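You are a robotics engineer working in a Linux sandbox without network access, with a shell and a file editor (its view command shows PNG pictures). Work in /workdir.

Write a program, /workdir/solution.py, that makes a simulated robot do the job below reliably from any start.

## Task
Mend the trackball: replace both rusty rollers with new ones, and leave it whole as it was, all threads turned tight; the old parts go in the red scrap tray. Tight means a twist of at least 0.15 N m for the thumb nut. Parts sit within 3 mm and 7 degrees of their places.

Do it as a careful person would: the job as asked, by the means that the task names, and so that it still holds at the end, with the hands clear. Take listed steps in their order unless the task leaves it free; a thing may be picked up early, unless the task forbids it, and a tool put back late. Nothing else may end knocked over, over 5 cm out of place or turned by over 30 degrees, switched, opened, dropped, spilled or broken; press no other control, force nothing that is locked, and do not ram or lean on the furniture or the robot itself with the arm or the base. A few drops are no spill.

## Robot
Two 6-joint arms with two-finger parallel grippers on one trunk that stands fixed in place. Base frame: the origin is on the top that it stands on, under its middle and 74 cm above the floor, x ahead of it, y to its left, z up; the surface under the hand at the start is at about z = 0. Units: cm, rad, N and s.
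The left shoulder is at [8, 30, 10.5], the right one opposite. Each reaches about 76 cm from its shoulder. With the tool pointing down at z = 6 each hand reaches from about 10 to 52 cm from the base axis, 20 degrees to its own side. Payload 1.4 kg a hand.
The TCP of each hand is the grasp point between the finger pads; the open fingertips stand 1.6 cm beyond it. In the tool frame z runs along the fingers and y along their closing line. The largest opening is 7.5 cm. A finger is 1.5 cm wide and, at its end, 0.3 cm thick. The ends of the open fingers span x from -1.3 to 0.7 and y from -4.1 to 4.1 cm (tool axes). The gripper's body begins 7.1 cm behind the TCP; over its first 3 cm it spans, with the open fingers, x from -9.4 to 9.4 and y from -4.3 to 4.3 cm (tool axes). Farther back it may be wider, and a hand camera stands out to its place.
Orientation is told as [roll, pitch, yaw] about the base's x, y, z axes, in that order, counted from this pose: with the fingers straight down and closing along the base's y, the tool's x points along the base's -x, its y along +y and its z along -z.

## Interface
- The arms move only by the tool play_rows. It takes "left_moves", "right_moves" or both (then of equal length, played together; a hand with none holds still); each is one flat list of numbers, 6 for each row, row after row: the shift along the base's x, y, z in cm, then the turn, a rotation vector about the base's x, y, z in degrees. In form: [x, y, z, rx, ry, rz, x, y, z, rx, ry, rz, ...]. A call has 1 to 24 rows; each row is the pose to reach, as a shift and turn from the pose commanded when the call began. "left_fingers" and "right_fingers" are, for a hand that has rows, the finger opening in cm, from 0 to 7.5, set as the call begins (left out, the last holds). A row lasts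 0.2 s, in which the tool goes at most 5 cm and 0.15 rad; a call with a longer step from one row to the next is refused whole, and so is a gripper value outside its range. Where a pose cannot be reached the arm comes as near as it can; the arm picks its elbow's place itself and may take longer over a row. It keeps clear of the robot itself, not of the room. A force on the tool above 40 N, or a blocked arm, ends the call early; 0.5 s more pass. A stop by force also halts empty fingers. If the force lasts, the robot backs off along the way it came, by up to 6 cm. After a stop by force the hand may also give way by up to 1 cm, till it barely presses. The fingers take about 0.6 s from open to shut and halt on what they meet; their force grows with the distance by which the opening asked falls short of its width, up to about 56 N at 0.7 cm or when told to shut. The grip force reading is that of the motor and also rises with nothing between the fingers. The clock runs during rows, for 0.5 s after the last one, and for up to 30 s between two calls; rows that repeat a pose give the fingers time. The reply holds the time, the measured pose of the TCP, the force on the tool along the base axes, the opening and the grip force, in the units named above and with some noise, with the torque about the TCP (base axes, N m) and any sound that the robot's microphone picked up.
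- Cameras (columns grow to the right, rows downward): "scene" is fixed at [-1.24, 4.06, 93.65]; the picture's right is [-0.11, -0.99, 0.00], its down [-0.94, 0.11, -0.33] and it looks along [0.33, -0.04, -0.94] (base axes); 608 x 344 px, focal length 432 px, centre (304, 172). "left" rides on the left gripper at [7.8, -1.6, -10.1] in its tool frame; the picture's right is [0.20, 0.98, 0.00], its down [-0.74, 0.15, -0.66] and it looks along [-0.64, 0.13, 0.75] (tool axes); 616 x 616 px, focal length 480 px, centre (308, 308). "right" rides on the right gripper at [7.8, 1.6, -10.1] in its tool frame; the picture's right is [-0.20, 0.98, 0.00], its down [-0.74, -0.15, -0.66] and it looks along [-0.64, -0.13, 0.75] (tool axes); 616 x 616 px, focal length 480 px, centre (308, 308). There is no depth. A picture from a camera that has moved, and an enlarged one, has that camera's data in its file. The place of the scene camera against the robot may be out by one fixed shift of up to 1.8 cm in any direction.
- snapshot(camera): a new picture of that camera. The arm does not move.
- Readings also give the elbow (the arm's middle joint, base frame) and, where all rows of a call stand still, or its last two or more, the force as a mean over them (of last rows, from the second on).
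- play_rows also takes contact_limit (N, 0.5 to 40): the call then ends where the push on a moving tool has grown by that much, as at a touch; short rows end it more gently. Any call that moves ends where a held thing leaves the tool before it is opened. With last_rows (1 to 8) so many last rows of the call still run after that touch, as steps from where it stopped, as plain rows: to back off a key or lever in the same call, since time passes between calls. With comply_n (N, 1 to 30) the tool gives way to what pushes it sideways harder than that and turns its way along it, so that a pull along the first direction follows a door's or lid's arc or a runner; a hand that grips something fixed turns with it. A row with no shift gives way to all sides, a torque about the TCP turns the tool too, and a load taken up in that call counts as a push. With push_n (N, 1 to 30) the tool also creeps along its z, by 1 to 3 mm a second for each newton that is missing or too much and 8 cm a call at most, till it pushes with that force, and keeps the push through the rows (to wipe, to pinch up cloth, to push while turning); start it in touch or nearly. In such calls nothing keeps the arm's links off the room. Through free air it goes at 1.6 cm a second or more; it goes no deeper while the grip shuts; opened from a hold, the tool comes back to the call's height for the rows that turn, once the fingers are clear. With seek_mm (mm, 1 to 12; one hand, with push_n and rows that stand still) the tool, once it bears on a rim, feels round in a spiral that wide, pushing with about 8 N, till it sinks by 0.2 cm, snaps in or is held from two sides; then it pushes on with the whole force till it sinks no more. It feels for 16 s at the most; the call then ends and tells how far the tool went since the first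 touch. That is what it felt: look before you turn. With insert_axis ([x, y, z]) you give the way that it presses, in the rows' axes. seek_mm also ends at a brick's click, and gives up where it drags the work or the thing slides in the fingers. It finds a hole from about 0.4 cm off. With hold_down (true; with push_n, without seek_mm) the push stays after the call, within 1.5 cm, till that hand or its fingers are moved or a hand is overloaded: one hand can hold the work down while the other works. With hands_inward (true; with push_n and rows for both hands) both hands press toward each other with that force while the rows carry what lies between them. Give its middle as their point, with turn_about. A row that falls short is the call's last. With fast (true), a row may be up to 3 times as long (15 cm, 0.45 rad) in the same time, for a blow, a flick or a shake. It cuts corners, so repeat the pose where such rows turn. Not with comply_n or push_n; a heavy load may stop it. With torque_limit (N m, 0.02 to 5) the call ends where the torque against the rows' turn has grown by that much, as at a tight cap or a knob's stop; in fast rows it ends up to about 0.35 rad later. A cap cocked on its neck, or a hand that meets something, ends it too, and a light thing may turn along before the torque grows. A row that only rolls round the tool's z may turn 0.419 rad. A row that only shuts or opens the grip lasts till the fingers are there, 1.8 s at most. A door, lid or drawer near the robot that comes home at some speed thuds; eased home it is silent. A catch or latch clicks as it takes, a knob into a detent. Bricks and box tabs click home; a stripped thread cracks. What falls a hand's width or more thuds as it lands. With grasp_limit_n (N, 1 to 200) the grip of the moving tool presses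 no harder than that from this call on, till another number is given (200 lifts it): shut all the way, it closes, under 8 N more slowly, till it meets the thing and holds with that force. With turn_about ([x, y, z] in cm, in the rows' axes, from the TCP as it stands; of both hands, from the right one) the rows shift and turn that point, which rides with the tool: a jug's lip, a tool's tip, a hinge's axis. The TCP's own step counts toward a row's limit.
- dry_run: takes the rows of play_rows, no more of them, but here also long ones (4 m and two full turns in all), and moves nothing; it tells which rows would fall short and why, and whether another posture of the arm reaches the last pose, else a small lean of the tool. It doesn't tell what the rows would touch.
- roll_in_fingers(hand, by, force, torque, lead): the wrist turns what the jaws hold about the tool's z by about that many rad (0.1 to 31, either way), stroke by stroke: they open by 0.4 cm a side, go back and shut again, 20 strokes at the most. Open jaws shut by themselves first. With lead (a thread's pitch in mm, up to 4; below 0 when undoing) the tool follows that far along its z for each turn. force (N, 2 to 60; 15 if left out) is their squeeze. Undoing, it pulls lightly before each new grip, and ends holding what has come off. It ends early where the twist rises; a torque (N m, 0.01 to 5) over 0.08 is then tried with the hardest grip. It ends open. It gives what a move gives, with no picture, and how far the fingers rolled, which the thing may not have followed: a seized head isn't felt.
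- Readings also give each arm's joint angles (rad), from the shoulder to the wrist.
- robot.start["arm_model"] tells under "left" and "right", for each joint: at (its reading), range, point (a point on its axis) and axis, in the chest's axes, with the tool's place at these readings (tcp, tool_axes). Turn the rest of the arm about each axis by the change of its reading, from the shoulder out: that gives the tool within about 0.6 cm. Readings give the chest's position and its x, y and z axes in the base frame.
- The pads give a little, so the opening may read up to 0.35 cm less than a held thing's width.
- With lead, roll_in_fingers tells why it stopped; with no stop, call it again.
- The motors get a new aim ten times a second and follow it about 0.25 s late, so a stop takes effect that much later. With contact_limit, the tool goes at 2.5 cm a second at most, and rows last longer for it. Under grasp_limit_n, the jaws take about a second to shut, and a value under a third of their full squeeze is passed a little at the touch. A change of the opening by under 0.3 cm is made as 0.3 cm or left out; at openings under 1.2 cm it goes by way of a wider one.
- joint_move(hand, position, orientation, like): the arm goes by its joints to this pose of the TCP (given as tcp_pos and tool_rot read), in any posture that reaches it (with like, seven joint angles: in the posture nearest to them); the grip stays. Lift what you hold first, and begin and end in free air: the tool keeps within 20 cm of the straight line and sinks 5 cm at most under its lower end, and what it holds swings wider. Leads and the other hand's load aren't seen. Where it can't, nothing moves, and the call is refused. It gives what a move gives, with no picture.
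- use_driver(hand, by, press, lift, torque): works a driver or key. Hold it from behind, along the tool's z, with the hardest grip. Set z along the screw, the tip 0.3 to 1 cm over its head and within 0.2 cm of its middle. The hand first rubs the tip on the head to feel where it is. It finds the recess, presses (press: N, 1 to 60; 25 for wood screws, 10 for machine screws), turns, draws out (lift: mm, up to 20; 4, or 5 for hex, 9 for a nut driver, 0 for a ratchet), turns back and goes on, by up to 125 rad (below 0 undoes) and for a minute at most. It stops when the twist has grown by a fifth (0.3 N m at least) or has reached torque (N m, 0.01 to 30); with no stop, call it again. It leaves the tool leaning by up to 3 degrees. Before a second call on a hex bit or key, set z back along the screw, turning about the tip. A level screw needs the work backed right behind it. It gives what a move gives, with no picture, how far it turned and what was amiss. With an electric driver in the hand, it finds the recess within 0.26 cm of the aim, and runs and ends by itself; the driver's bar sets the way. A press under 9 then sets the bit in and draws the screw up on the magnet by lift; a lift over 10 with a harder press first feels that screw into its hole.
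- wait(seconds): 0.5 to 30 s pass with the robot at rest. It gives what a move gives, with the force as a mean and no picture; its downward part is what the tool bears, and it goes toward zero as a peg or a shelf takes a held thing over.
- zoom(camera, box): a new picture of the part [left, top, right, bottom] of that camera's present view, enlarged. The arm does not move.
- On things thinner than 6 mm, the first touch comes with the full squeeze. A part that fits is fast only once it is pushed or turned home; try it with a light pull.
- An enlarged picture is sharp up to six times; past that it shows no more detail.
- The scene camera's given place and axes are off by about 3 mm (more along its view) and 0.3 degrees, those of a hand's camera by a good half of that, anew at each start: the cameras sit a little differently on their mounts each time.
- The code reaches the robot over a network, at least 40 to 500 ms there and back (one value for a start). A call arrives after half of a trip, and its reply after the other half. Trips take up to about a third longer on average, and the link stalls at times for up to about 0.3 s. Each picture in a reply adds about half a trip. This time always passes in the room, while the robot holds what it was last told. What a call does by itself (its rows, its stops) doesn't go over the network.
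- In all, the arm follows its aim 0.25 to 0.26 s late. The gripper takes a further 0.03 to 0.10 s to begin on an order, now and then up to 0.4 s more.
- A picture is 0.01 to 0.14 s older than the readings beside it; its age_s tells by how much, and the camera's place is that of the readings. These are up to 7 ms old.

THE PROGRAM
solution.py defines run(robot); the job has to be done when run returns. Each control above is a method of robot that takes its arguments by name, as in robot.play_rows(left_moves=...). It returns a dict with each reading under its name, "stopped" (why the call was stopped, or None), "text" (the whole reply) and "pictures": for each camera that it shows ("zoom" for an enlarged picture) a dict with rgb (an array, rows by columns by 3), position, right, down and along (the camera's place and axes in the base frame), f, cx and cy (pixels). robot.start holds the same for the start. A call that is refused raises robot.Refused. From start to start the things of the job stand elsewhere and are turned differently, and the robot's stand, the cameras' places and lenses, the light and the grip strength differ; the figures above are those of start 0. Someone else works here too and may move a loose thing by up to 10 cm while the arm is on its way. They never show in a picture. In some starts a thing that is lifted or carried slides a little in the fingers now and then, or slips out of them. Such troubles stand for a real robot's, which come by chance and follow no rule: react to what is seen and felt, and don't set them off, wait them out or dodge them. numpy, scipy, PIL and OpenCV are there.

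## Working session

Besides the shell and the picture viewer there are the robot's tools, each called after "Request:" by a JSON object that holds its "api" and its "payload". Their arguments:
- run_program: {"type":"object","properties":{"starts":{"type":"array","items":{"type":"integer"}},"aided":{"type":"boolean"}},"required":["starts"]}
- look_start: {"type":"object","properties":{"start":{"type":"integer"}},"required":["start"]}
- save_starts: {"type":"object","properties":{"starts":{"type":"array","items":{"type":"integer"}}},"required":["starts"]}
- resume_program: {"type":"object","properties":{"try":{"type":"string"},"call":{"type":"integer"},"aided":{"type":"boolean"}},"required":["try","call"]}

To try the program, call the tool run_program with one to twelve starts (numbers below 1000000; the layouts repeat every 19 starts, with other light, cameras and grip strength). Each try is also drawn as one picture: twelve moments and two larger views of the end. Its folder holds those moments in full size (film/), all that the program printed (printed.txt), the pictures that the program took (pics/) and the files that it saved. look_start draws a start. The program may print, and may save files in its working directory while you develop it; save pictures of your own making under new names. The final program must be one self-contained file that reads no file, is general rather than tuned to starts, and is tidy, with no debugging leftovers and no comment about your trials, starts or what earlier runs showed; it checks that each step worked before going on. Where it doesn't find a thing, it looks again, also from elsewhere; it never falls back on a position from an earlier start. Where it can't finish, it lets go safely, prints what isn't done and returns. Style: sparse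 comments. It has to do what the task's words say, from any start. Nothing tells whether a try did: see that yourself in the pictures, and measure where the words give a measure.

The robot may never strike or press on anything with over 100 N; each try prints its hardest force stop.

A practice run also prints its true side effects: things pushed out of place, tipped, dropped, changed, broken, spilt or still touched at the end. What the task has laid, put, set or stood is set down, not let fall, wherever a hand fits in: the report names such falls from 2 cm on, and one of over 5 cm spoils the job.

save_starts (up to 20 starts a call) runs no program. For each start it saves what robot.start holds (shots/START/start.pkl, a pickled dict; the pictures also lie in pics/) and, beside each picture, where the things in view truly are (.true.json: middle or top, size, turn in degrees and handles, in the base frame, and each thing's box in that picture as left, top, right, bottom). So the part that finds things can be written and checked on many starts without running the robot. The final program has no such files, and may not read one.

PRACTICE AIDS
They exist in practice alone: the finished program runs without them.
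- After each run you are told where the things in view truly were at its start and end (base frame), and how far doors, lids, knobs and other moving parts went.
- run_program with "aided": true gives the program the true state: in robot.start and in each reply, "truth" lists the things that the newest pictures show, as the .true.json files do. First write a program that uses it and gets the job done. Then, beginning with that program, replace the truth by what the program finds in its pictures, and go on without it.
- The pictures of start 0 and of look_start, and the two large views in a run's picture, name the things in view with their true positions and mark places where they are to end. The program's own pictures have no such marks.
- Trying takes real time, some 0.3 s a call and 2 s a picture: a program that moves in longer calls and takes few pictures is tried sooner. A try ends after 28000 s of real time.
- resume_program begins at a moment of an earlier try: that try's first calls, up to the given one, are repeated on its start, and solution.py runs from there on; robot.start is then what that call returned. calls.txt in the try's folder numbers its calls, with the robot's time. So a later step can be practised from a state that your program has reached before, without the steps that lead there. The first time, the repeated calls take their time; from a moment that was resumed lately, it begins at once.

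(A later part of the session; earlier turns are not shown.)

```bash
cd /workdir && sed -n 1,330p src/f_job.py
```

```text
# ---------------------------------------------------------------- the job

class Job(Bench):
    """The steps of the repair. Each starts from what is known, so it can be begun again after a mishap."""

    def stance(self, arm, thing, held, places):
        """The best of the (cost, pose) places for a thing so held, as (cost, pose, spin), or None."""
        part = thing.part
        options = [(cost, pose, spin) for cost, pose in places for spin in part.spins]
        tools = np.array([pose @ spin for _, pose, spin in options]) @ inv(held)
        out = tools[:, :2, 3] - arm.shoulder[:2]
        twist = np.abs(wrap(facing(tools.transpose(1, 2, 0)) - heading(out.T)))
        lean = np.arccos(np.clip(-tools[:, 2, 2], -1, 1))
        costs = np.array([o[0] for o in options]) + 2 * lean + 0.1 * twist ** 2
        within = (twist < 2.1) & (lean < 0.75) & (norm(out, axis=1) < 58)
        keep = np.flatnonzero(within & self.apart(arm, tools[:, :3, 3]))
        keep = keep[np.argsort(costs[keep])[:300]]
        if not len(keep):
            return None
        points = hand_points(part.across(held), part.across(held) + SPARE)
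        room = self.room(arm, thing, np.array([apply(M, points) for M in tools[keep]]))
        wanted = np.interp(points[:, 2], (-7, 0, TIP), (1.6, 0.6, 0.25))
        costs[keep] += 3 * np.maximum(1 - room / wanted, 0).max(1) ** 2
        sight = np.linspace(apply(held, part.key), arm.lens[:3, 3], 14)[2:10]
        clear = self.room(arm, thing, np.array([apply(M, sight) for M in tools[keep]])).min(1)
        costs[keep] += 3 * np.maximum(1 - clear / 0.6, 0) ** 2
        keep = keep[room.min(1) > -0.1]
        margin = 0.02 if thing is self.load else 0.05
        for k in keep[np.argsort(costs[keep])]:
            if all(arm.solve(raised(tools[k], h), margin) is not None for h in (min(part.rise, 4.5), 0)):
                return costs[k], options[k][1], options[k][2]

    def ways(self, holds):
        return [(cost, arm, held) for arm in self.arms for cost, held in holds]

    def plan(self, thing, places, ways=None):
        """How to take a thing so that it can be put at one of the places: (cost, arm, held, spin), or None."""
        best = None
        for cost, arm, held in ways or self.ways(TIPPING_HOLDS if thing.fallen else thing.part.holds):
            failed = [hold is held for hand, hold in thing.tried if hand is arm]
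            if len(failed) > 2:
                continue
            cost += 0.3 * (arm is not self.arm) + 0.5 * sum(failed)
            take = (not best or cost < best[0]) and self.stance(arm, thing, held, [(cost, thing.pose)])
            give = take and (not best or take[0] < best[0]) and self.stance(arm, thing, held, places)
            if give and (not best or take[0] + give[0] < best[0]):
                best = take[0] + give[0], arm, held, take[2]
        return best

    def vacant(self, thing, places, margin, most=16):
        """The best of the (cost, pose) places at which a thing has room."""
        skin, poses = thing.part.shape.skin, np.array([pose for _, pose in places])
        group = Group([item for item in self.shapes(thing) if item[0] is not BOARD] + [LEAFLET])
        P = skin @ poses[:, :3, :3].transpose(0, 2, 1) + poses[:, None, :3, 3]
        room = group.distance(P.reshape(-1, 3)).reshape(len(poses), -1).min(1)
        costs = np.array([cost for cost, _ in places]) + 2 * np.maximum(1 - room / margin, 0) ** 2
        for k, pose in enumerate(poses):
            under = thing.part.shape.bounds.distance(apply(inv(pose), CELLS)) < 1.2
            costs[k] += 0.3 * np.sum(self.clutter[under] ** 3)
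        return [(costs[k], poses[k]) for k in np.argsort(costs) if room[k] > 0.3][:most]

    def spots(self, thing):
        """Free places on the board at which to leave a thing."""
        part = thing.part
        if part is COVER:
            places = [(0.04 * abs(x + 2) + 0.03 * abs(y), part.lying(x, y))
                      for x, y in grid(range(-8, 9), np.r_[-30:-14, 15:31]) if (x + y) % 2 == 0]
            return self.vacant(thing, places, 1.5)
        points = [p for p in grid(range(-12, 12, 2), range(-30, 31, 2)) if np.abs(p).max() > 10]
        if part is NUT:
            places = [(0.03 * norm(p - thing.pose[:2, 3]), part.lying(*p)) for p in points]
            if thing.fallen:
                return self.tipped(self.vacant(thing, places, 7, 4))
            return [(cost + 4 * drop, raised(pose, drop))
                    for cost, pose in self.vacant(thing, places, 3.5, 6) for drop in (0, 0.25, 0.5)]
        right = self.arms[1]
        places = [(0.03 * norm(p - (-10, -6)), part.lying(*p, right.outward(p))) for p in points if p[1] < 8]
        return [(cost + 0.2 * abs(twist), pose @ inv(part.rest) @ flat(0, 0, 0, twist) @ part.rest)
                for cost, pose in self.vacant(thing, places, 4.5, 6) for twist in (0, -0.8, 0.8, -1.55, 1.55)]

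    @staticmethod
    def tipped(places):
        """Ways to stand a fallen nut at places: from 40 degrees it drops upright, from 100 onto its rim."""
        out = []
        for extra, tilt in ((0, 0), (0.6, 40), (3, 90), (3.5, 100), (9, 180)):
            pose = spun(Y, tilt) @ flat(0, 0, -0.76)
            pose = raised(pose, -apply(pose, NUT.shape.skin)[:, 2].min())
            out += [(cost + extra, place @ spun(Z, yaw) @ pose) for cost, place in places for yaw in range(0, 360, 20)]
        return out

    def tray_spots(self, thing):
        places = []
        for x, y in grid(np.arange(-4.5, 4.6, 1.5), (-1.5, 0, 1.5)):
            p = apply(self.tray.pose, (x, y, TRAY_FLOOR + 0.1))
            overhang = ground(p + np.sign(p) * (1.5, 1.5, 0)) < p[2] - 1
            for yaw in np.arange(4) * np.pi / 2 + heading(self.tray.pose[:3, 0]):
                centred = RUSTY.lying(p[0], p[1], yaw, p[2]) @ frame(0.7 * X)
                places.append((3 * overhang + 0.3 * abs(abs(x) - 3) / 3, centred))
        self.clutter[self.tray.part.shape.bounds.distance(apply(inv(self.tray.pose), CELLS)) < 1] = 0
        return self.vacant(thing, places, 1.6, 30)

    def take(self, thing, places, ways=None):
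        """Picks a thing up so that it can be put at one of the places."""
        part = thing.part
        for _ in range(3):
            self.find(thing)
            plan, before = self.plan(thing, places, ways), thing.pose
            if not plan:
                thing.tried.clear()
                self.inspect(thing)
                raise Mishap(f"no hand can get at a {part.name}")
            _, arm, held, spin = plan
            self.use(arm)
            grasp, width = spin @ inv(held), part.across(held)
            self.travel(arm.above(thing.pose @ grasp, 4.5), width + SPARE)
            self.locate(thing, thing.seated and not thing.at(BALL_REST))
            if thing.near(before, 0.7):
                break
        thing.tried.append((arm, held))
        for height in (2.0, 0.5):
            before = thing.pose
            self.descend(thing.pose @ grasp, height, 0.08)
            self.locate(thing)
            if not thing.near(before, 1.25):
                raise Mishap(f"a {part.name} has moved")
        self.descend(thing.pose @ grasp, 0, 0.05)
        if all(abs(arm.grip(0, part.force) - width) > 0.4 for _ in range(2)):
            raise Mishap(f"the fingers missed a {part.name}")
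        self.lift(thing, thing.pose @ spin)
        thing.tried.clear()

    def lift(self, thing, pose):
        arm = self.arm
        self.load, self.held, thing.seated = thing, inv(arm.tool) @ pose, False
        top = raised(arm.tool, thing.part.rise)
        arm.slide(raised(arm.tool, 1.0), 0.4)
        arm.slide(top, 1.0)
        self.check_load()

    def descend(self, goal, height, within):
        goal = raised(goal, height)
        if not self.arm.slide(goal, 0.7) or norm(self.arm.settle(goal, within)[:3]) > 0.6:
            raise Mishap("the hand was stopped on its way down")

    def line_up(self, pose, stops):
        """Brings the load over a pose, then down by stages."""
        self.travel(self.arm.above(pose @ inv(self.held), self.load.part.rise))
        self.check_load()
        for height in stops:
            self.descend(pose @ inv(self.held), height, 0.04)
            self.check_load()

    def let_go(self, pose):
        arm, thing = self.arm, self.load
        thing.pose, self.load = pose, None
        arm.grip(arm.width + SPARE)
        arm.slide(raised(arm.tool, 2.5), 0.8)
        self.locate(thing)

    def put(self, places, stops=()):
        choice = self.stance(self.arm, self.load, self.held, places)
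        if not choice:
            raise Mishap(f"a {self.load.part.name} can't be put down as it is held")
        _, place, spin = choice
        self.line_up(place @ spin, stops)
        self.arm.slide(raised(place @ spin @ inv(self.held), -0.05), 0.5)
        self.let_go(place)

    def hold(self, thing, places, ways=None):
        """Sees to it that a thing is in the hand in a way that suits one of the places."""
        if self.load is thing and not self.stance(self.arm, thing, self.held, places):
            self.put(self.spots(thing))
        if self.load is not thing:
            self.take(thing, places, ways)

    def set_aside(self, thing):
        self.hold(thing, self.spots(thing))
        self.put(self.spots(thing))

    def seat(self, thing, seat, ways=None):
        if not thing.at(seat):
            self.hold(thing, [(0, seat)], ways)
            self.put([(0, seat)], thing.part.stops)
        if not thing.at(seat):
            self.inspect(thing)
        if not thing.at(seat):
            raise Mishap(f"a {thing.part.name} does not sit right")

    def in_tray(self, thing):
        return not thing.lost and thing is not self.load and np.all(
            np.abs(apply(inv(self.tray.pose) @ thing.pose, -0.7 * X)) < (7, 4.6, 3))

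    def scrap(self, roller):
        self.find(self.tray, roller)
        if not self.in_tray(roller):
            self.hold(roller, self.tray_spots(roller))
            self.inspect(self.tray)
            self.put(self.tray_spots(roller))
        if not self.in_tray(roller):
            raise Mishap("a rusty roller is not in the tray")

    def fit_roller(self):
        """Seats one new roller, held with its disc toward the camera; one that lies the wrong way is turned first."""
        ways = self.ways(SEATING_HOLDS)
        seats = [seat for seat in SEATS if not any(roller.at(seat) for roller in self.new)]
        if self.load:
            self.set_aside(self.load)
        for _ in range(3):
            rollers = [roller for roller in self.new if not roller.seated]
            if rollers and all(roller.lost for roller in rollers):
                self.find(rollers[0])
            rollers = [roller for roller in rollers if not roller.lost and not roller.seated]
            if not rollers:
                return
            choices = [(self.plan(roller, [(0, seat)], ways), roller, seat) for seat in seats for roller in rollers]
            choices = [(plan[0] + (seat is SEATS[1]), roller, seat) for plan, roller, seat in choices if plan]
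            if choices:
                return self.seat(*min(choices, key=lambda choice: choice[0])[1:], ways)
            self.set_aside(rollers[0])
        raise Mishap("a new roller can't be brought to its bearings")

    def fit_ball(self):
        """Puts the ball back. If it has gone astray, the rollers are seen to first."""
        self.find(self.ball)
        if not self.ball.seated and self.ball is not self.load:
            self.seat(self.ball, BALL_REST)
            for roller in self.new:
                self.inspect(roller)
        for _ in range(sum(not roller.seated for roller in self.new)):
            self.fit_roller()
        self.seat(self.ball, BALL_SEAT)

    # ------------------------------------------------------------ the nuts

    @staticmethod
    def span(arm, held, stud, margin):
        """The least and the greatest yaw through which an arm can turn a nut so held, off its joints' stops."""
        out, top, ends = arm.outward(stud[:3, 3]), (*stud[:2, 3], LID_Z + 1), []
        for side in (-1, 1):
            twist = 0.0
            while twist < 2 and arm.solve(flat(*top, out + side * twist) @ inv(held), margin) is not None:
                twist += 0.1
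            ends.append(out + side * (twist - 0.1))
        return ends

    def stroke(self, held, stud):
        for margin in (0.04, 0.025, 0.01):
            low, high = self.span(self.arm, held, stud, margin)
            if high - low > 0.9:
                return low, high
        raise Mishap("a nut can't be turned as it is held")

    def strokes(self, stud, holds):
        """The ways to hold a nut on a stud; those that turn it farthest cost least."""
        ways = [(cost, np.ptp(self.span(arm, held, stud, 0.05)), arm, held) for cost, arm, held in self.ways(holds)]
        if max(way[1] for way in ways) <= 1:
            raise Mishap("no hand can turn a nut")
        return [(4 + cost - span, arm, held) for cost, span, arm, held in ways if span > 1]

    def reach_nut(self, nut, holds):
        """Sets the open fingers round a nut on its stud. Gives the hold and the ends of the stroke."""
        for _ in range(2):
            _, arm, held = min(self.strokes(nut.pose, holds), key=lambda way: way[0] + 0.4 * (way[1] is not self.arm))
            self.use(arm)
        yaws = self.stroke(held, nut.pose)
        grasp = flat(0, 0, 0, np.mean(yaws)) @ inv(held)
        self.travel(arm.above(nut.pose @ grasp, 2.5), NUT.opening)
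        self.gauge(nut)
        self.descend(nut.pose @ grasp, 1.2, 0.15)
        self.descend(nut.pose @ grasp, 0, 0.2)
        return held, *yaws

    def gauge(self, nut):
        """Measures how far a nut stands above the cover."""
        view = self.look(nut, True)
        fit = match(view, NUT, nut.pose, np.array([0.03, 0.03, 0.2, 0.01, 0.01, 1e-3]), 0.45)
        if fit:
            nut.pose = raised(nut.pose, fit.pose[2, 3] - nut.pose[2, 3])
        else:
            self.locate(nut)
        if not nut.seated:
            raise Mishap("a nut is not on its stud")
        return nut.pose[2, 3] - LID_Z

    def wind_back(self, nut, held, yaw, measure=False):
        """Opens the fingers and takes them back round a nut for the next stroke."""
        self.wind(nut, held, yaw, 0, 2, opening=NUT.opening, grasp_limit_n=200)
        for arm in self.arms:
            arm.allow(0.015, 0.004, play=True)
        if measure:
            self.gauge(nut)
        else:
            self.look(needed=True)
        self.arm.settle(nut.pose @ flat(0, 0, 0, yaw) @ inv(held), 0.1, 3)
        return nut.pose[2, 3] - LID_Z

    def wind(self, nut, held, end, lead=0.0, pause=0, step=0.42, **options):
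        """Turns the hand about a nut's axis to a yaw, rising by the lead. Gives the angle turned."""
        arm = self.arm
        start, path = arm.yaw_at(nut.pose), [arm.q]
        for yaw in np.linspace(start, end, int(abs(end - start) / step) + 2)[1:]:
            pose = raised(nut.pose, (yaw - start) * lead) @ flat(0, 0, 0, yaw)
            path.append(arm.invert(pose @ inv(held), path[-1], arm.true))
        if any(q is None for q in path):
            raise Mishap("a nut can't be turned from here")
        arm.follow(path[:1] * pause + path[1:], learn=False, fast=step > 0.15, **options)
        turned = arm.yaw_at(nut.pose) - start
        nut.pose = raised(nut.pose, turned * lead)
        return turned

    def stud_from_hand(self, nut):
        view = self.arm.look()
        view.screens = Group(self.loose() + AROUND + [(NUT.shape, raised(nut.pose, h)) for h in (0, 0.5)])
        fit = Fit([view], Group(self.case(nut)), HERE, np.r_[[0.2] * 3, [0.015] * 3]).search()
        return apply(inv(self.arm.tool) @ fit.pose, nut.pose[:3, 3])

    def is_free(self, nut):
        """Pulls lightly on a gripped nut, by stages, and sees whether the case stays behind."""
        arm = self.arm
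        start, before = arm.tool, self.stud_from_hand(nut)
        for rise in (0.3, 0.7):
            for _ in range(3):
                if gap(arm.tool, start)[2] < rise:
                    arm.send([arm.aim + arm.line(raised(arm.tool, 0.35))[-1] - arm.q])
            if gap(arm.tool, start)[2] < 0.6 * rise or self.stud_from_hand(nut)[2] - before[2] < 0.6 * rise:
                arm.slide(start, learn=False)
                return False
        return True
```

```bash
cd /workdir && sed -n 330,520p src/f_job.py
```

```text
        return True

    def unscrew(self, nut):
        held, low, high = self.reach_nut(nut, NUT.holds)
        counted = max(nut.pose[2, 3] - LID_Z, 0)
        for count in range(24):
            height = self.wind_back(nut, held, low, True)
            grasp = inv(self.arm.tool) @ nut.pose @ flat(0, 0, 0, low)
            opening = 1.6 if counted < 0.07 or height < 0.05 else 2.0
            counted += LEAD * self.wind(nut, held, high, LEAD, 2, opening=opening)
            if max(nut.pose[2, 3] - LID_Z, counted) > THREAD - 0.08 and self.is_free(nut):
                self.arm.grip(0, NUT.force)
                return self.lift(nut, self.arm.tool @ frame(grasp[:3, 3] * (1, 0, 1), held[:3, :3]))
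        raise Mishap("a nut does not come off")

    def remove_nut(self, nut):
        self.find(nut)
        if nut.seated:
            self.unscrew(nut)
        if self.load is nut or np.abs(nut.pose[:2, 3]).max() < HALF + 2:
            self.set_aside(nut)

    def start_nut(self, nut, stud):
        """Presses a nut on its stud and turns it till a light pull shows that the thread has caught."""
        top = raised(stud, THREAD)
        self.hold(nut, [(0, top)], self.strokes(stud, NUT.holds))
        arm = self.arm
        for offset in ((0, 0), (0.1, 0), (-0.05, 0.09), (-0.05, -0.09)):
            low, high = self.stroke(self.held, stud)
            start = top @ flat(*offset, 0, high)
            self.line_up(start, NUT.stops)
            self.descend(start @ inv(self.held), 0, 0.04)
            arm.slide(raised(start @ inv(self.held), -0.4), learn=False)
            nut.pose, nut.seated, self.load = top @ flat(*offset, -0.4), True, None
            self.wind(nut, self.held, low, LEAD, step=0.14)
            nut.pose = raised(top, (low - high) * LEAD)
            arm.slide(nut.pose @ flat(*offset, 0, low) @ inv(self.held), learn=False)
            if not self.is_free(nut):
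                arm.grip(NUT.opening)
                return
            self.lift(nut, arm.tool @ self.held)
        raise Mishap("a nut does not catch its thread")

    def twist_home(self, nut, held, end):
        """Turns a gripped nut on in small steps. True once it steadily takes the wanted twist."""
        arm, twists = self.arm, [0.0, 0.0]
        for yaw in np.arange(arm.yaw_at(nut.pose) - 0.08, end, -0.08):
            self.wind(nut, held, yaw)
            twists.append(arm.reply[arm.hand + "_ft_torque"][2])
            if np.median(twists[-3:]) > np.interp(np.sum(np.greater(twists, 0.2)), (3, 13), TIGHT):
                return True
            if len(twists) > 7 and max(twists[-4:]) < 0.14:
                break
        return False

    def tighten(self, nut):
        """Runs a nut down till it takes the wanted twist twice, the second time at once from a fresh grip."""
        counted, met = nut.pose, False
        held, low, high = self.reach_nut(nut, TIGHTENING_HOLDS)
        arm, nut.pose = self.arm, counted
        for _ in range(24):
            nut.pose = raised(nut.pose, max(LID_Z - nut.pose[2, 3], 0))
            start = min(high, max(arm.yaw_at(nut.pose), low + 1.0)) if met else high
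            if self.wind_back(nut, held, start) > 0.04 + (high - low) * LEAD and not met:
                self.wind(nut, held, low, LEAD, 2, opening=2.0)
                continue
            arm.grip(0)
            if not met:
                self.wind(nut, held, low + 0.3, LEAD, step=0.08, torque_limit=0.12)
            met, again = self.twist_home(nut, held, low), met
            arm.grip(0)
            if met and again and start - arm.yaw_at(nut.pose) < 0.5:
                arm.grip(NUT.opening)
                arm.slide(raised(arm.tool, 2.5), 0.8)
                if self.gauge(nut) > 0.25:
                    raise Mishap("a nut jams above the cover")
                return
        raise Mishap("a nut does not run down its thread")

    def fit_nut(self, nut, stud):
        self.find(nut)
        for _ in range(5):
            if nut.fallen:
                self.set_aside(nut)
        if nut.fallen:
            raise Mishap("a fallen nut can't be stood upright")
        if not nut.seated:
            self.start_nut(nut, next(M for M in [stud] + STUDS if not any(other.at(M) for other in self.nuts)))
        self.tighten(nut)

    # ------------------------------------------------------------ the whole

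    def unload(self):
        """Sets the load down without relying on how it sits in the hand."""
        arm, thing = self.arm, self.load
        choice = self.stance(arm, thing, self.held, self.spots(thing))
        if choice:
            self.travel(arm.above(choice[1] @ choice[2] @ inv(self.held), thing.part.rise))
        skin = apply(arm.tool @ self.held, thing.part.shape.skin)
        arm.slide(raised(arm.tool, 0.2 - np.min(skin[:, 2] - self.height(skin))), 0.4, contact_limit=12)
        thing.pose, thing.lost, self.load = arm.tool @ self.held, True, None

    def recover(self, keep=True):
        """Lets go of what is not properly held and draws the hand back."""
        arm, thing = self.arm, self.load
        if thing:
            try:
                self.check_load()
            except Mishap:
                keep = False
            if arm.width < 0.6 * thing.part.width:
                thing.lost, self.load = True, None
        if self.load and not keep:
            self.draw_back()
            self.unload()
        if not self.load and arm.width < 7:
            arm.grip(arm.width + 1.2)
        self.draw_back()

    def draw_back(self):
        arm = self.arm
        arm.follow(blend(arm.q, arm.lifted(arm.q, min(arm.tool[2, 3] + 3, 12)), 0.03))

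    def attempt(self, step, *things):
        """Does a step, beginning it again after a mishap. False if it can't be done."""
        for tries in range(8):
            for arm in self.arms:
                arm.allow(0.08, 0.003)
            try:
                if tries and self.arm:
                    self.recover(keep=tries % 3 > 0)
                step(*things)
                return True
            except (Mishap, self.robot.Refused) as mishap:
                print(f"Mishap: {mishap}")
        return False

    def prepare(self):
        for arm in self.arms:
            arm.find_mount(self.robot.start["pictures"][arm.hand])
            arm.follow(blend(arm.q, arm.parked))

    def check_scrap(self, roller):
        if roller is not self.load:
            self.inspect(roller)
        self.scrap(roller)

    def stand_clear(self):
        if self.arm:
            self.recover(keep=False)
        self.rest()

    def steps(self):
        """The steps, each with what it gets done."""
        yield "making ready", self.prepare
        yield "finding the trackball", self.find_board
        yield "finding the tray and the new rollers", self.hunt, self.tray, *self.new
        for thing in [self.tray] + self.new:
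            yield "finding the tray and the new rollers", self.inspect, thing
        for nut in self.nuts[::-1]:
            yield "taking the nuts off", self.remove_nut, nut
        yield "taking the cover off", self.set_aside, self.cover
        yield "taking the ball out", self.seat, self.ball, BALL_REST
        for roller in self.rusty:
            yield "scrapping the rusty rollers", self.scrap, roller
        for _ in SEATS:
            yield "fitting the new rollers", self.fit_roller
        yield "putting the ball back", self.fit_ball
        yield "putting the cover back", self.seat, self.cover, HERE
        for nut, stud in zip(self.nuts, STUDS):
            yield "turning the nuts on tight", self.fit_nut, nut, stud
        for roller in self.rusty:
            yield "checking the scrap tray", self.check_scrap, roller


def run(robot):
    job = Job(robot)
    steps = list(job.steps())
    while steps and job.attempt(*steps[0][1:]):
        steps.pop(0)
    undone = list(dict.fromkeys(step[0] for step in steps))
    if not job.attempt(job.stand_clear):
        undone.append("moving the hands clear")
    print("Not done: " + "; ".join(undone) if undone else "The trackball is mended.")
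```

```bash
cd /workdir && cat src/e_bench.py
```

```text
# ---------------------------------------------------------------- keeping track of the bench

def grid(xs, ys):
    return np.stack(np.meshgrid(xs, ys), -1).reshape(-1, 2).astype(float)


CELLS = grid(np.arange(-14, 14.1), np.arange(-36, 36.1))
CELLS = np.c_[CELLS, np.full(len(CELLS), BOARD_Z)]
LOOKOUTS = np.array([(-14, -26), (-20, -12), (0, -14), (6, -28), (10, -4), (0, 0),
                     (8, 10), (-4, 12), (-12, -4), (-18, 4), (-12, 24), (4, 26)], float)


class Thing:
    """A part and its pose. Seated things serve as landmarks; a lost one has to be found before it is used."""

    def __init__(self, part, pose=None):
        self.part, self.pose = part, pose
        self.seated, self.lost = pose is not None, pose is None
        self.missed, self.tried, self.fallen = [], [], False

    def seen_at(self, pose):
        self.pose, self.lost, self.seated = pose, False, False
        self.fallen = self.part is NUT and pose[2, 2] < 0.8
        for seat in self.part.seats:
            if self.part is NUT:
                seat = raised(seat, np.clip(pose[2, 3] - LID_Z, 0, THREAD))
            shift, angle = self.part.off(pose, seat)
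            if shift < 0.25 and angle < 0.08:
                self.pose, self.seated = seat, True

    def near(self, pose, within):
        return np.dot(self.part.off(self.pose, pose), (1, 3.5)) < within

    def miss(self):
        self.lost, self.seated = True, False
        self.missed.append(self.pose[:3, 3])
        raise Mishap(f"a {self.part.name} is not where it was")

    def at(self, seat):
        return self.seated and norm(self.pose[:2, 3] - seat[:2, 3]) < 0.3


class Bench:
    """What is known of the things, the looks that keep it true, and safe ways for the arms between them."""

    def __init__(self, robot):
        self.robot, self.arms = robot, []
        self.arms += [Arm(robot, hand, self.arms) for hand in HANDS]
        self.arm = self.load = self.held = None
        self.clutter = np.full(len(CELLS), 0.3)
        self.cover, self.ball, self.tray = Thing(COVER, HERE), Thing(BALL, BALL_SEAT), Thing(TRAY)
        self.nuts, self.rusty = [Thing(NUT, M) for M in STUDS], [Thing(RUSTY, M) for M in SEATS]
        self.new = [Thing(NEW), Thing(NEW)]
        self.things = [self.cover, self.ball, self.tray] + self.nuts + self.rusty + self.new

    def case(self, but=None):
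        """The base and what is seated in it."""
        things = [t for t in self.things if t.seated and t is not but and not t.at(BALL_REST)
                  and not (self.cover.seated and t.part in (NEW, RUSTY))]
        return [(BASE, HERE)] + ([] if self.cover.seated else INSIDE) + [(t.part.shape, t.pose) for t in things]

    def loose(self, but=None):
        things = [t for t in self.things if t is not but and not t.lost and (not t.seated or t.at(BALL_REST))]
        return [(t.part.shape, t.pose) for t in things] + ([] if self.cover.seated else [IDLER])

    def shapes(self, but=None):
        return AROUND + self.case(but) + self.loose(but)

    def height(self, P, but=None):
        """The height of what a loose thing would lie on."""
        z = np.where(np.abs(P[:, :2]).max(1) < HALF, FLOOR_Z, ground(P))
        for thing, half, top in ((self.tray, (7.3, 4.85), TRAY_FLOOR), (self.cover, (HALF, HALF), LID_Z)):
            if not thing.lost and thing not in (self.load, but):
                z[np.all(np.abs(apply(inv(thing.pose), P)[:, :2]) < half, 1)] = thing.pose[2, 3] + top
        return z

    def resting(self, thing, pose):
        return thing.part.levelled(pose, self.height(pose[None, :3, 3], thing)[0])

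    def nearest(self, point):
        return min(self.arms, key=lambda arm: norm(arm.shoulder[:2] - point))

    def idle_hand(self, arm):
        other = self.arms[arm is self.arms[0]]
        return other.true(other.parked)[0]

    def apart(self, arm, P):
        """Whether a hand at these points keeps well away from the other one."""
        return norm(P[..., :2] - self.idle_hand(arm)[:2, 3], axis=-1) > 20

    def room(self, arm, but, P):
        """How far points are from all that an arm must not touch."""
        group = Group(self.shapes(but) + [(HAND, self.idle_hand(arm)), LEAFLET, WALL, (TRUNK, arm.stand)])
        return np.minimum(group.distance(P.reshape(-1, 3)).reshape(P.shape[:-1]), P[..., 2])

    def travel(self, goal, opening=None):
        """Takes the working arm to joint angles, no higher than it must."""
        arm, best = self.arm, None
        points = hand_points(arm.width, opening or arm.width)
        if self.load:
            points = np.vstack([points, apply(self.held, self.load.part.shape.skin)])
        for height in np.arange(min(arm.tool[2, 3], arm.true(goal)[0][2, 3]), 19, 1.5):
            level = [arm.lifted(q, height) for q in [arm.q] + blend(arm.q, goal)]
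            path = blend(arm.q, level[0], 0.04) + level + level[-1:] + blend(level[-1], goal, 0.04)
            room = self.room(arm, self.load, np.array([apply(arm.true(q)[0], points) for q in level])).min(1)
            room = np.minimum(room, [arm.elbow_room(q) for q in level])
            cost = np.sum(np.maximum(1.6 - room, 0) ** 2) + 0.1 * height
            if best is None or cost < best[0]:
                best = cost, path
            if room.min() > 1.6:
                break
        if not arm.follow(best[1], opening=opening):
            raise Mishap("the arm was stopped on its way")

    def rest(self):
        if self.arm and np.abs(self.arm.q - self.arm.parked).max() > 0.1:
            self.travel(self.arm.parked)

    def use(self, arm):
        if arm is not self.arm:
            self.rest()
            self.arm = arm
        if not arm.calibrated:
            for twist in (0, 0.8, -0.8):
                self.peer((0, 0), twist, 14 if twist else 16, needed=True)
            arm.calibrated = True

    def hover(self, point, twist, height):
        """Takes the hand to where its camera looks down on a place. False if it can't get there."""
        arm = self.arm
        out, opening = arm.outward(point), arm.width if self.load else 7.5
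        for back in (3, 6, 9, 0, -3):
            goal = arm.upright(np.r_[point - back * flat(0, 0, 0, out)[:2, 0], height], out + twist)
            if goal is None or not self.apart(arm, goal[:3, 3]):
                continue
            if self.room(arm, self.load, apply(goal, hand_points(arm.width, opening))).min() > 2.5:
                self.travel(arm.solve(goal))
                if arm.width < opening - 1:
                    arm.grip(opening)
                return True
        return False

    def peer(self, point, twist=0.0, height=13, needed=False):
        return self.look(needed=needed) if self.hover(point, twist, height) else None

    def look(self, but=None, needed=False):
        """A hand picture, whose landmarks correct the arm; its screens are all things but one."""
        arm = self.arm
        view, case = arm.look(), self.case(but)
        if self.load:
            self.load.pose = arm.tool @ self.held
        others = self.loose() + ([(but.part.shape, but.pose)] if but and but.seated else [])
        view.screens = Group(others + AROUND)
        if not arm.sight(view, Group(case), False) and needed and len(view.edges(Group(case), HERE)) > 100:
            arm.allow(1.5, 0.05)
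            if not arm.sight(view, Group(case), False, 0.45):
                for each in self.arms:
                    each.allow(3, 0.08)
                    each.calibrated = False
                raise Mishap("the trackball was not where it had been")
        view.screens = Group(others + case)
        arm.sight(view, Group(AROUND), True)
        if self.load:
            self.load.pose = arm.tool @ self.held
        self.note_clutter(view)
        view.screens = Group(self.shapes(but))
        return view

    def note_clutter(self, view):
        view.screens = Group(self.shapes())
        seen = view.sees(CELLS + 0.05 * Z) & (norm(CELLS - view.pose[:3, 3], axis=1) < view.f / 12)
        self.clutter[seen] += 0.6 * (1 - view.share("bare", CELLS[seen, None]) - self.clutter[seen])

    def find_board(self):
        """Looks down on the bench with either hand till the trackball shows."""
        for arm in self.arms:
            self.rest()
            self.arm = arm
            for x, y in ((33, 3), (33, 16), (33, -10), (22, 3)):
                for each in self.arms:
                    each.base = flat(-x, -y)
                if not self.hover((0, 0), 0, 18):
                    continue
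                fits = detect(arm.look(), WHOLE, lambda P: np.zeros(len(P)), lambda P: norm(P[:, :2], axis=1) < 14)
                if fits:
                    pose = max(fits, key=lambda fit: fit.quality).pose
                    arm.base = inv(flat(*pose[:2, 3], 0, heading(pose[:3, 0]))) @ arm.base
                    self.use(arm)
                    for each in self.arms:
                        each.base = each.base if each is arm else arm.stand
                    return
        raise Mishap("the trackball is not to be seen")

    def scene_views(self):
        """Enlarged pictures of the bench from the scene camera, lined up on the trackball, less the arms."""
        whole, views = View(self.robot.start["pictures"]["scene"]), []
        whole.pose = self.arm.stand @ whole.pose
        for centre in grid((-13, 6), (-26, -4, 18)):
            uv = whole.project(np.c_[centre + 13 * grid((-1, 1), (-1, 1)), [2] * 4])
            corners = np.r_[np.clip(uv.min(0), 0, whole.size - 20), np.clip(uv.max(0), 20, whole.size)]
            view = View(self.robot.zoom(camera="scene", box=[int(c) for c in corners])["pictures"]["zoom"])
            view.pose, view.screens = self.arm.stand @ view.pose, Group(self.loose())
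            for arm in self.arms:
                joints = arm.joints(arm.q)
                for link in zip(joints, joints[1:]):
                    view.block(np.vstack([joint + LINK.skin() for joint in link]), 1)
                for solid in HAND.solids:
                    view.block(apply(arm.tool, solid.skin()), 1)
            views.append(view)
        fit = Fit(views, Group(AROUND + self.case()), HERE, np.r_[1.5, 1.5, 1.0, 0.005, 0.005, 0.03]).search()
        for view in views:
            view.pose = inv(fit.pose) @ view.pose
            self.note_clutter(view)
        return views

    def outlooks(self, near):
        """Pictures in which to search: near a place, from the scene camera, then where the board isn't seen bare."""
        if near is not None:
            for twist in (0, 1.3, -1.3):
                yield self.peer(near, twist)
        self.rest()
        yield from self.scene_views()
        for twist in (0, 1.4, -1.4):
            points = list(LOOKOUTS)
            while points:
                point = points.pop(np.argmax([self.clutter[norm(CELLS[:, :2] - p, axis=1) < 9].mean() for p in points]))
                if not self.load:
                    self.use(self.nearest(point))
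                yield self.peer(point, twist)

    def spot(self, view, thing):
        """The best fit of a thing anywhere in a view, other than where something else is."""
        part, eye = thing.part, view.pose[:3, 3]
        discs = [apply(t.pose, t.part.key) - eye for t in self.new + self.rusty if part is NUT and not t.lost]

        def allowed(P):
            off_trunk = norm(P[:, :2] - self.arm.stand[:2, 3], axis=1) > 6
            return np.all(np.abs(P[:, :2] + (8, 0)) < (25, 44), 1) & off_trunk

        def stands_alone(fit):
            sunk = np.mean(view.screens.distance(apply(fit.pose, part.shape.skin)) < -0.8 * part.grain)
            ray = unit(apply(fit.pose, part.key) - eye)  # a roller's disc looks much like a nut
            return (part is COVER or sunk < 0.1) and all(norm(np.cross(ray, disc)) > 1 for disc in discs)

        view.screens = Group(self.shapes(thing) + [LEAFLET])
        fits = detect(view, part, lambda P: self.height(P, thing), allowed)
        return self.likeliest(thing, [f for f in fits if f.quality > 0.5 and f.share > 0.4 and stands_alone(f)])

    def trust(self, thing, fit):
        """How far a fit is to be believed: less if little of it shows, if it can't lie so, or where it was missed."""
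        shift, tilt = thing.part.off(fit.pose, self.resting(thing, fit.pose))
        missed = sum(norm(fit.pose[:3, 3] - p) < 1.5 for p in thing.missed)
        odd = 0.25 * max(tilt - 0.3, 0) + 0.15 * np.clip(shift - 0.5, 0, 1)
        return fit.weakest * min(fit.share / 0.7, 1) ** 0.3 - 0.06 * missed - odd

    def likeliest(self, thing, fits):
        twins = [t.pose[:3, 3] for t in self.things if t.part is thing.part and t is not thing and not t.lost]
        fits = [fit for fit in fits if fit and all(norm(fit.pose[:3, 3] - p) > 2 for p in twins)]
        return max(fits, key=lambda fit: self.trust(thing, fit), default=None)

    def hunt(self, *things):
        """Searches for those of the things that are lost; the longer it takes, the less sure a find need be."""
        finds = {thing: [] for thing in things if thing.lost}
        if not finds:
            return
        last = next(iter(finds)).pose
        for count, view in enumerate(self.outlooks(None if last is None else last[:2, 3])):
            for thing in list(finds):
                finds[thing].append(view and self.spot(view, thing))
                best = self.likeliest(thing, finds[thing])
                if best and self.trust(thing, best) > 0.56 - 0.008 * count:
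                    thing.seen_at(best.pose)
                    del finds[thing]
            if not finds:
                return
        raise Mishap(f"a {next(iter(finds)).part.name} is not to be found")

    def find(self, *things):
        for thing in things:
            if thing.lost:
                self.inspect(thing)

    def inspect(self, thing):
        """Measures a thing from close by, and from other sides till two measures agree."""
        self.hunt(thing)
        if not self.load:
            self.use(self.nearest(thing.pose[:2, 3]))
        for height, twist in ((10, 0), (10, 1), (10, -1), (14, 0), (14, 1), (14, -1)):
            if self.hover(thing.pose[:2, 3], twist, height) and self.confirm(thing):
                return
        if not self.confirm(thing):
            thing.miss()

    def confirm(self, thing):
        before, fit = thing.pose, self.locate(thing)
        return fit and fit.share > 0.45 and thing.near(before, 1.6)

    def locate(self, thing, needed=False):
        """Measures a thing's pose from where the hand is. None if it is hidden from there."""
        part, guess = thing.part, thing.pose
        view = self.look(thing, needed)
        turns = np.array([0.2, 0.2, 0.3]) / (1 + 5 * part.grain)
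        fit = match(view, part, guess, part.slack(guess, (0.35, 0.35, 0.25), turns))
        if not fit and view.shown(part.shape, guess) < 0.35:
            return None
        if not fit or fit.quality < 0.5:
            other = self.spot(view, thing)
            fit = other if other and self.trust(thing, other) > 0.46 else fit
        if not fit:
            thing.miss()
        if part is NUT:
            # only its hub tells which way up a nut is
            other = match(view, NUT, fit.pose @ OVERTURNED, NUT.slack(fit.pose, [0.2] * 3, [0.05] * 3))
            if other and other.count * (other.quality - 0.3) > fit.count * (fit.quality - 0.3) + 4:
                fit = other
        thing.seen_at(fit.pose)
        if thing.seated:
            self.arm.sight(view, Group([(part.shape, thing.pose)]), thing.at(BALL_REST))
        else:
            level = self.resting(thing, fit.pose)
            shift, angle = part.off(fit.pose, level)
            if shift < 0.3 and angle < 0.07:
                slack = part.slack(level, (0.2, 0.2, 0.08), (0.012, 0.012, 0.1))
                thing.pose = Fit([view], part.shape, level, slack).refine((3, 2, 2)).pose
        return fit

    def check_load(self, needed=False):
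        """Measures how the load sits in the hand."""
        arm, thing = self.arm, self.load
        part, view = thing.part, self.look(needed=needed)
        view.screens = Group([])
        slack = part.slack(thing.pose, (0.1, 0.04, 0.1), (0.015, 0.03, 0.015), arm.tool[:3, :3])
        still = match(view, part, thing.pose, slack, 0.3, 0.48, wide=False)
        slid = match(view, part, thing.pose, 4 * slack, 0.3, 0.55)
        fit = slid if slid and (not still or slid.quality > still.quality + 0.04) else still
        if not fit or arm.width < 0.6 * part.width:
            raise Mishap(f"a {part.name} is not properly in the hand")
        thing.pose, self.held = fit.pose, inv(arm.tool) @ fit.pose
        return fit
```

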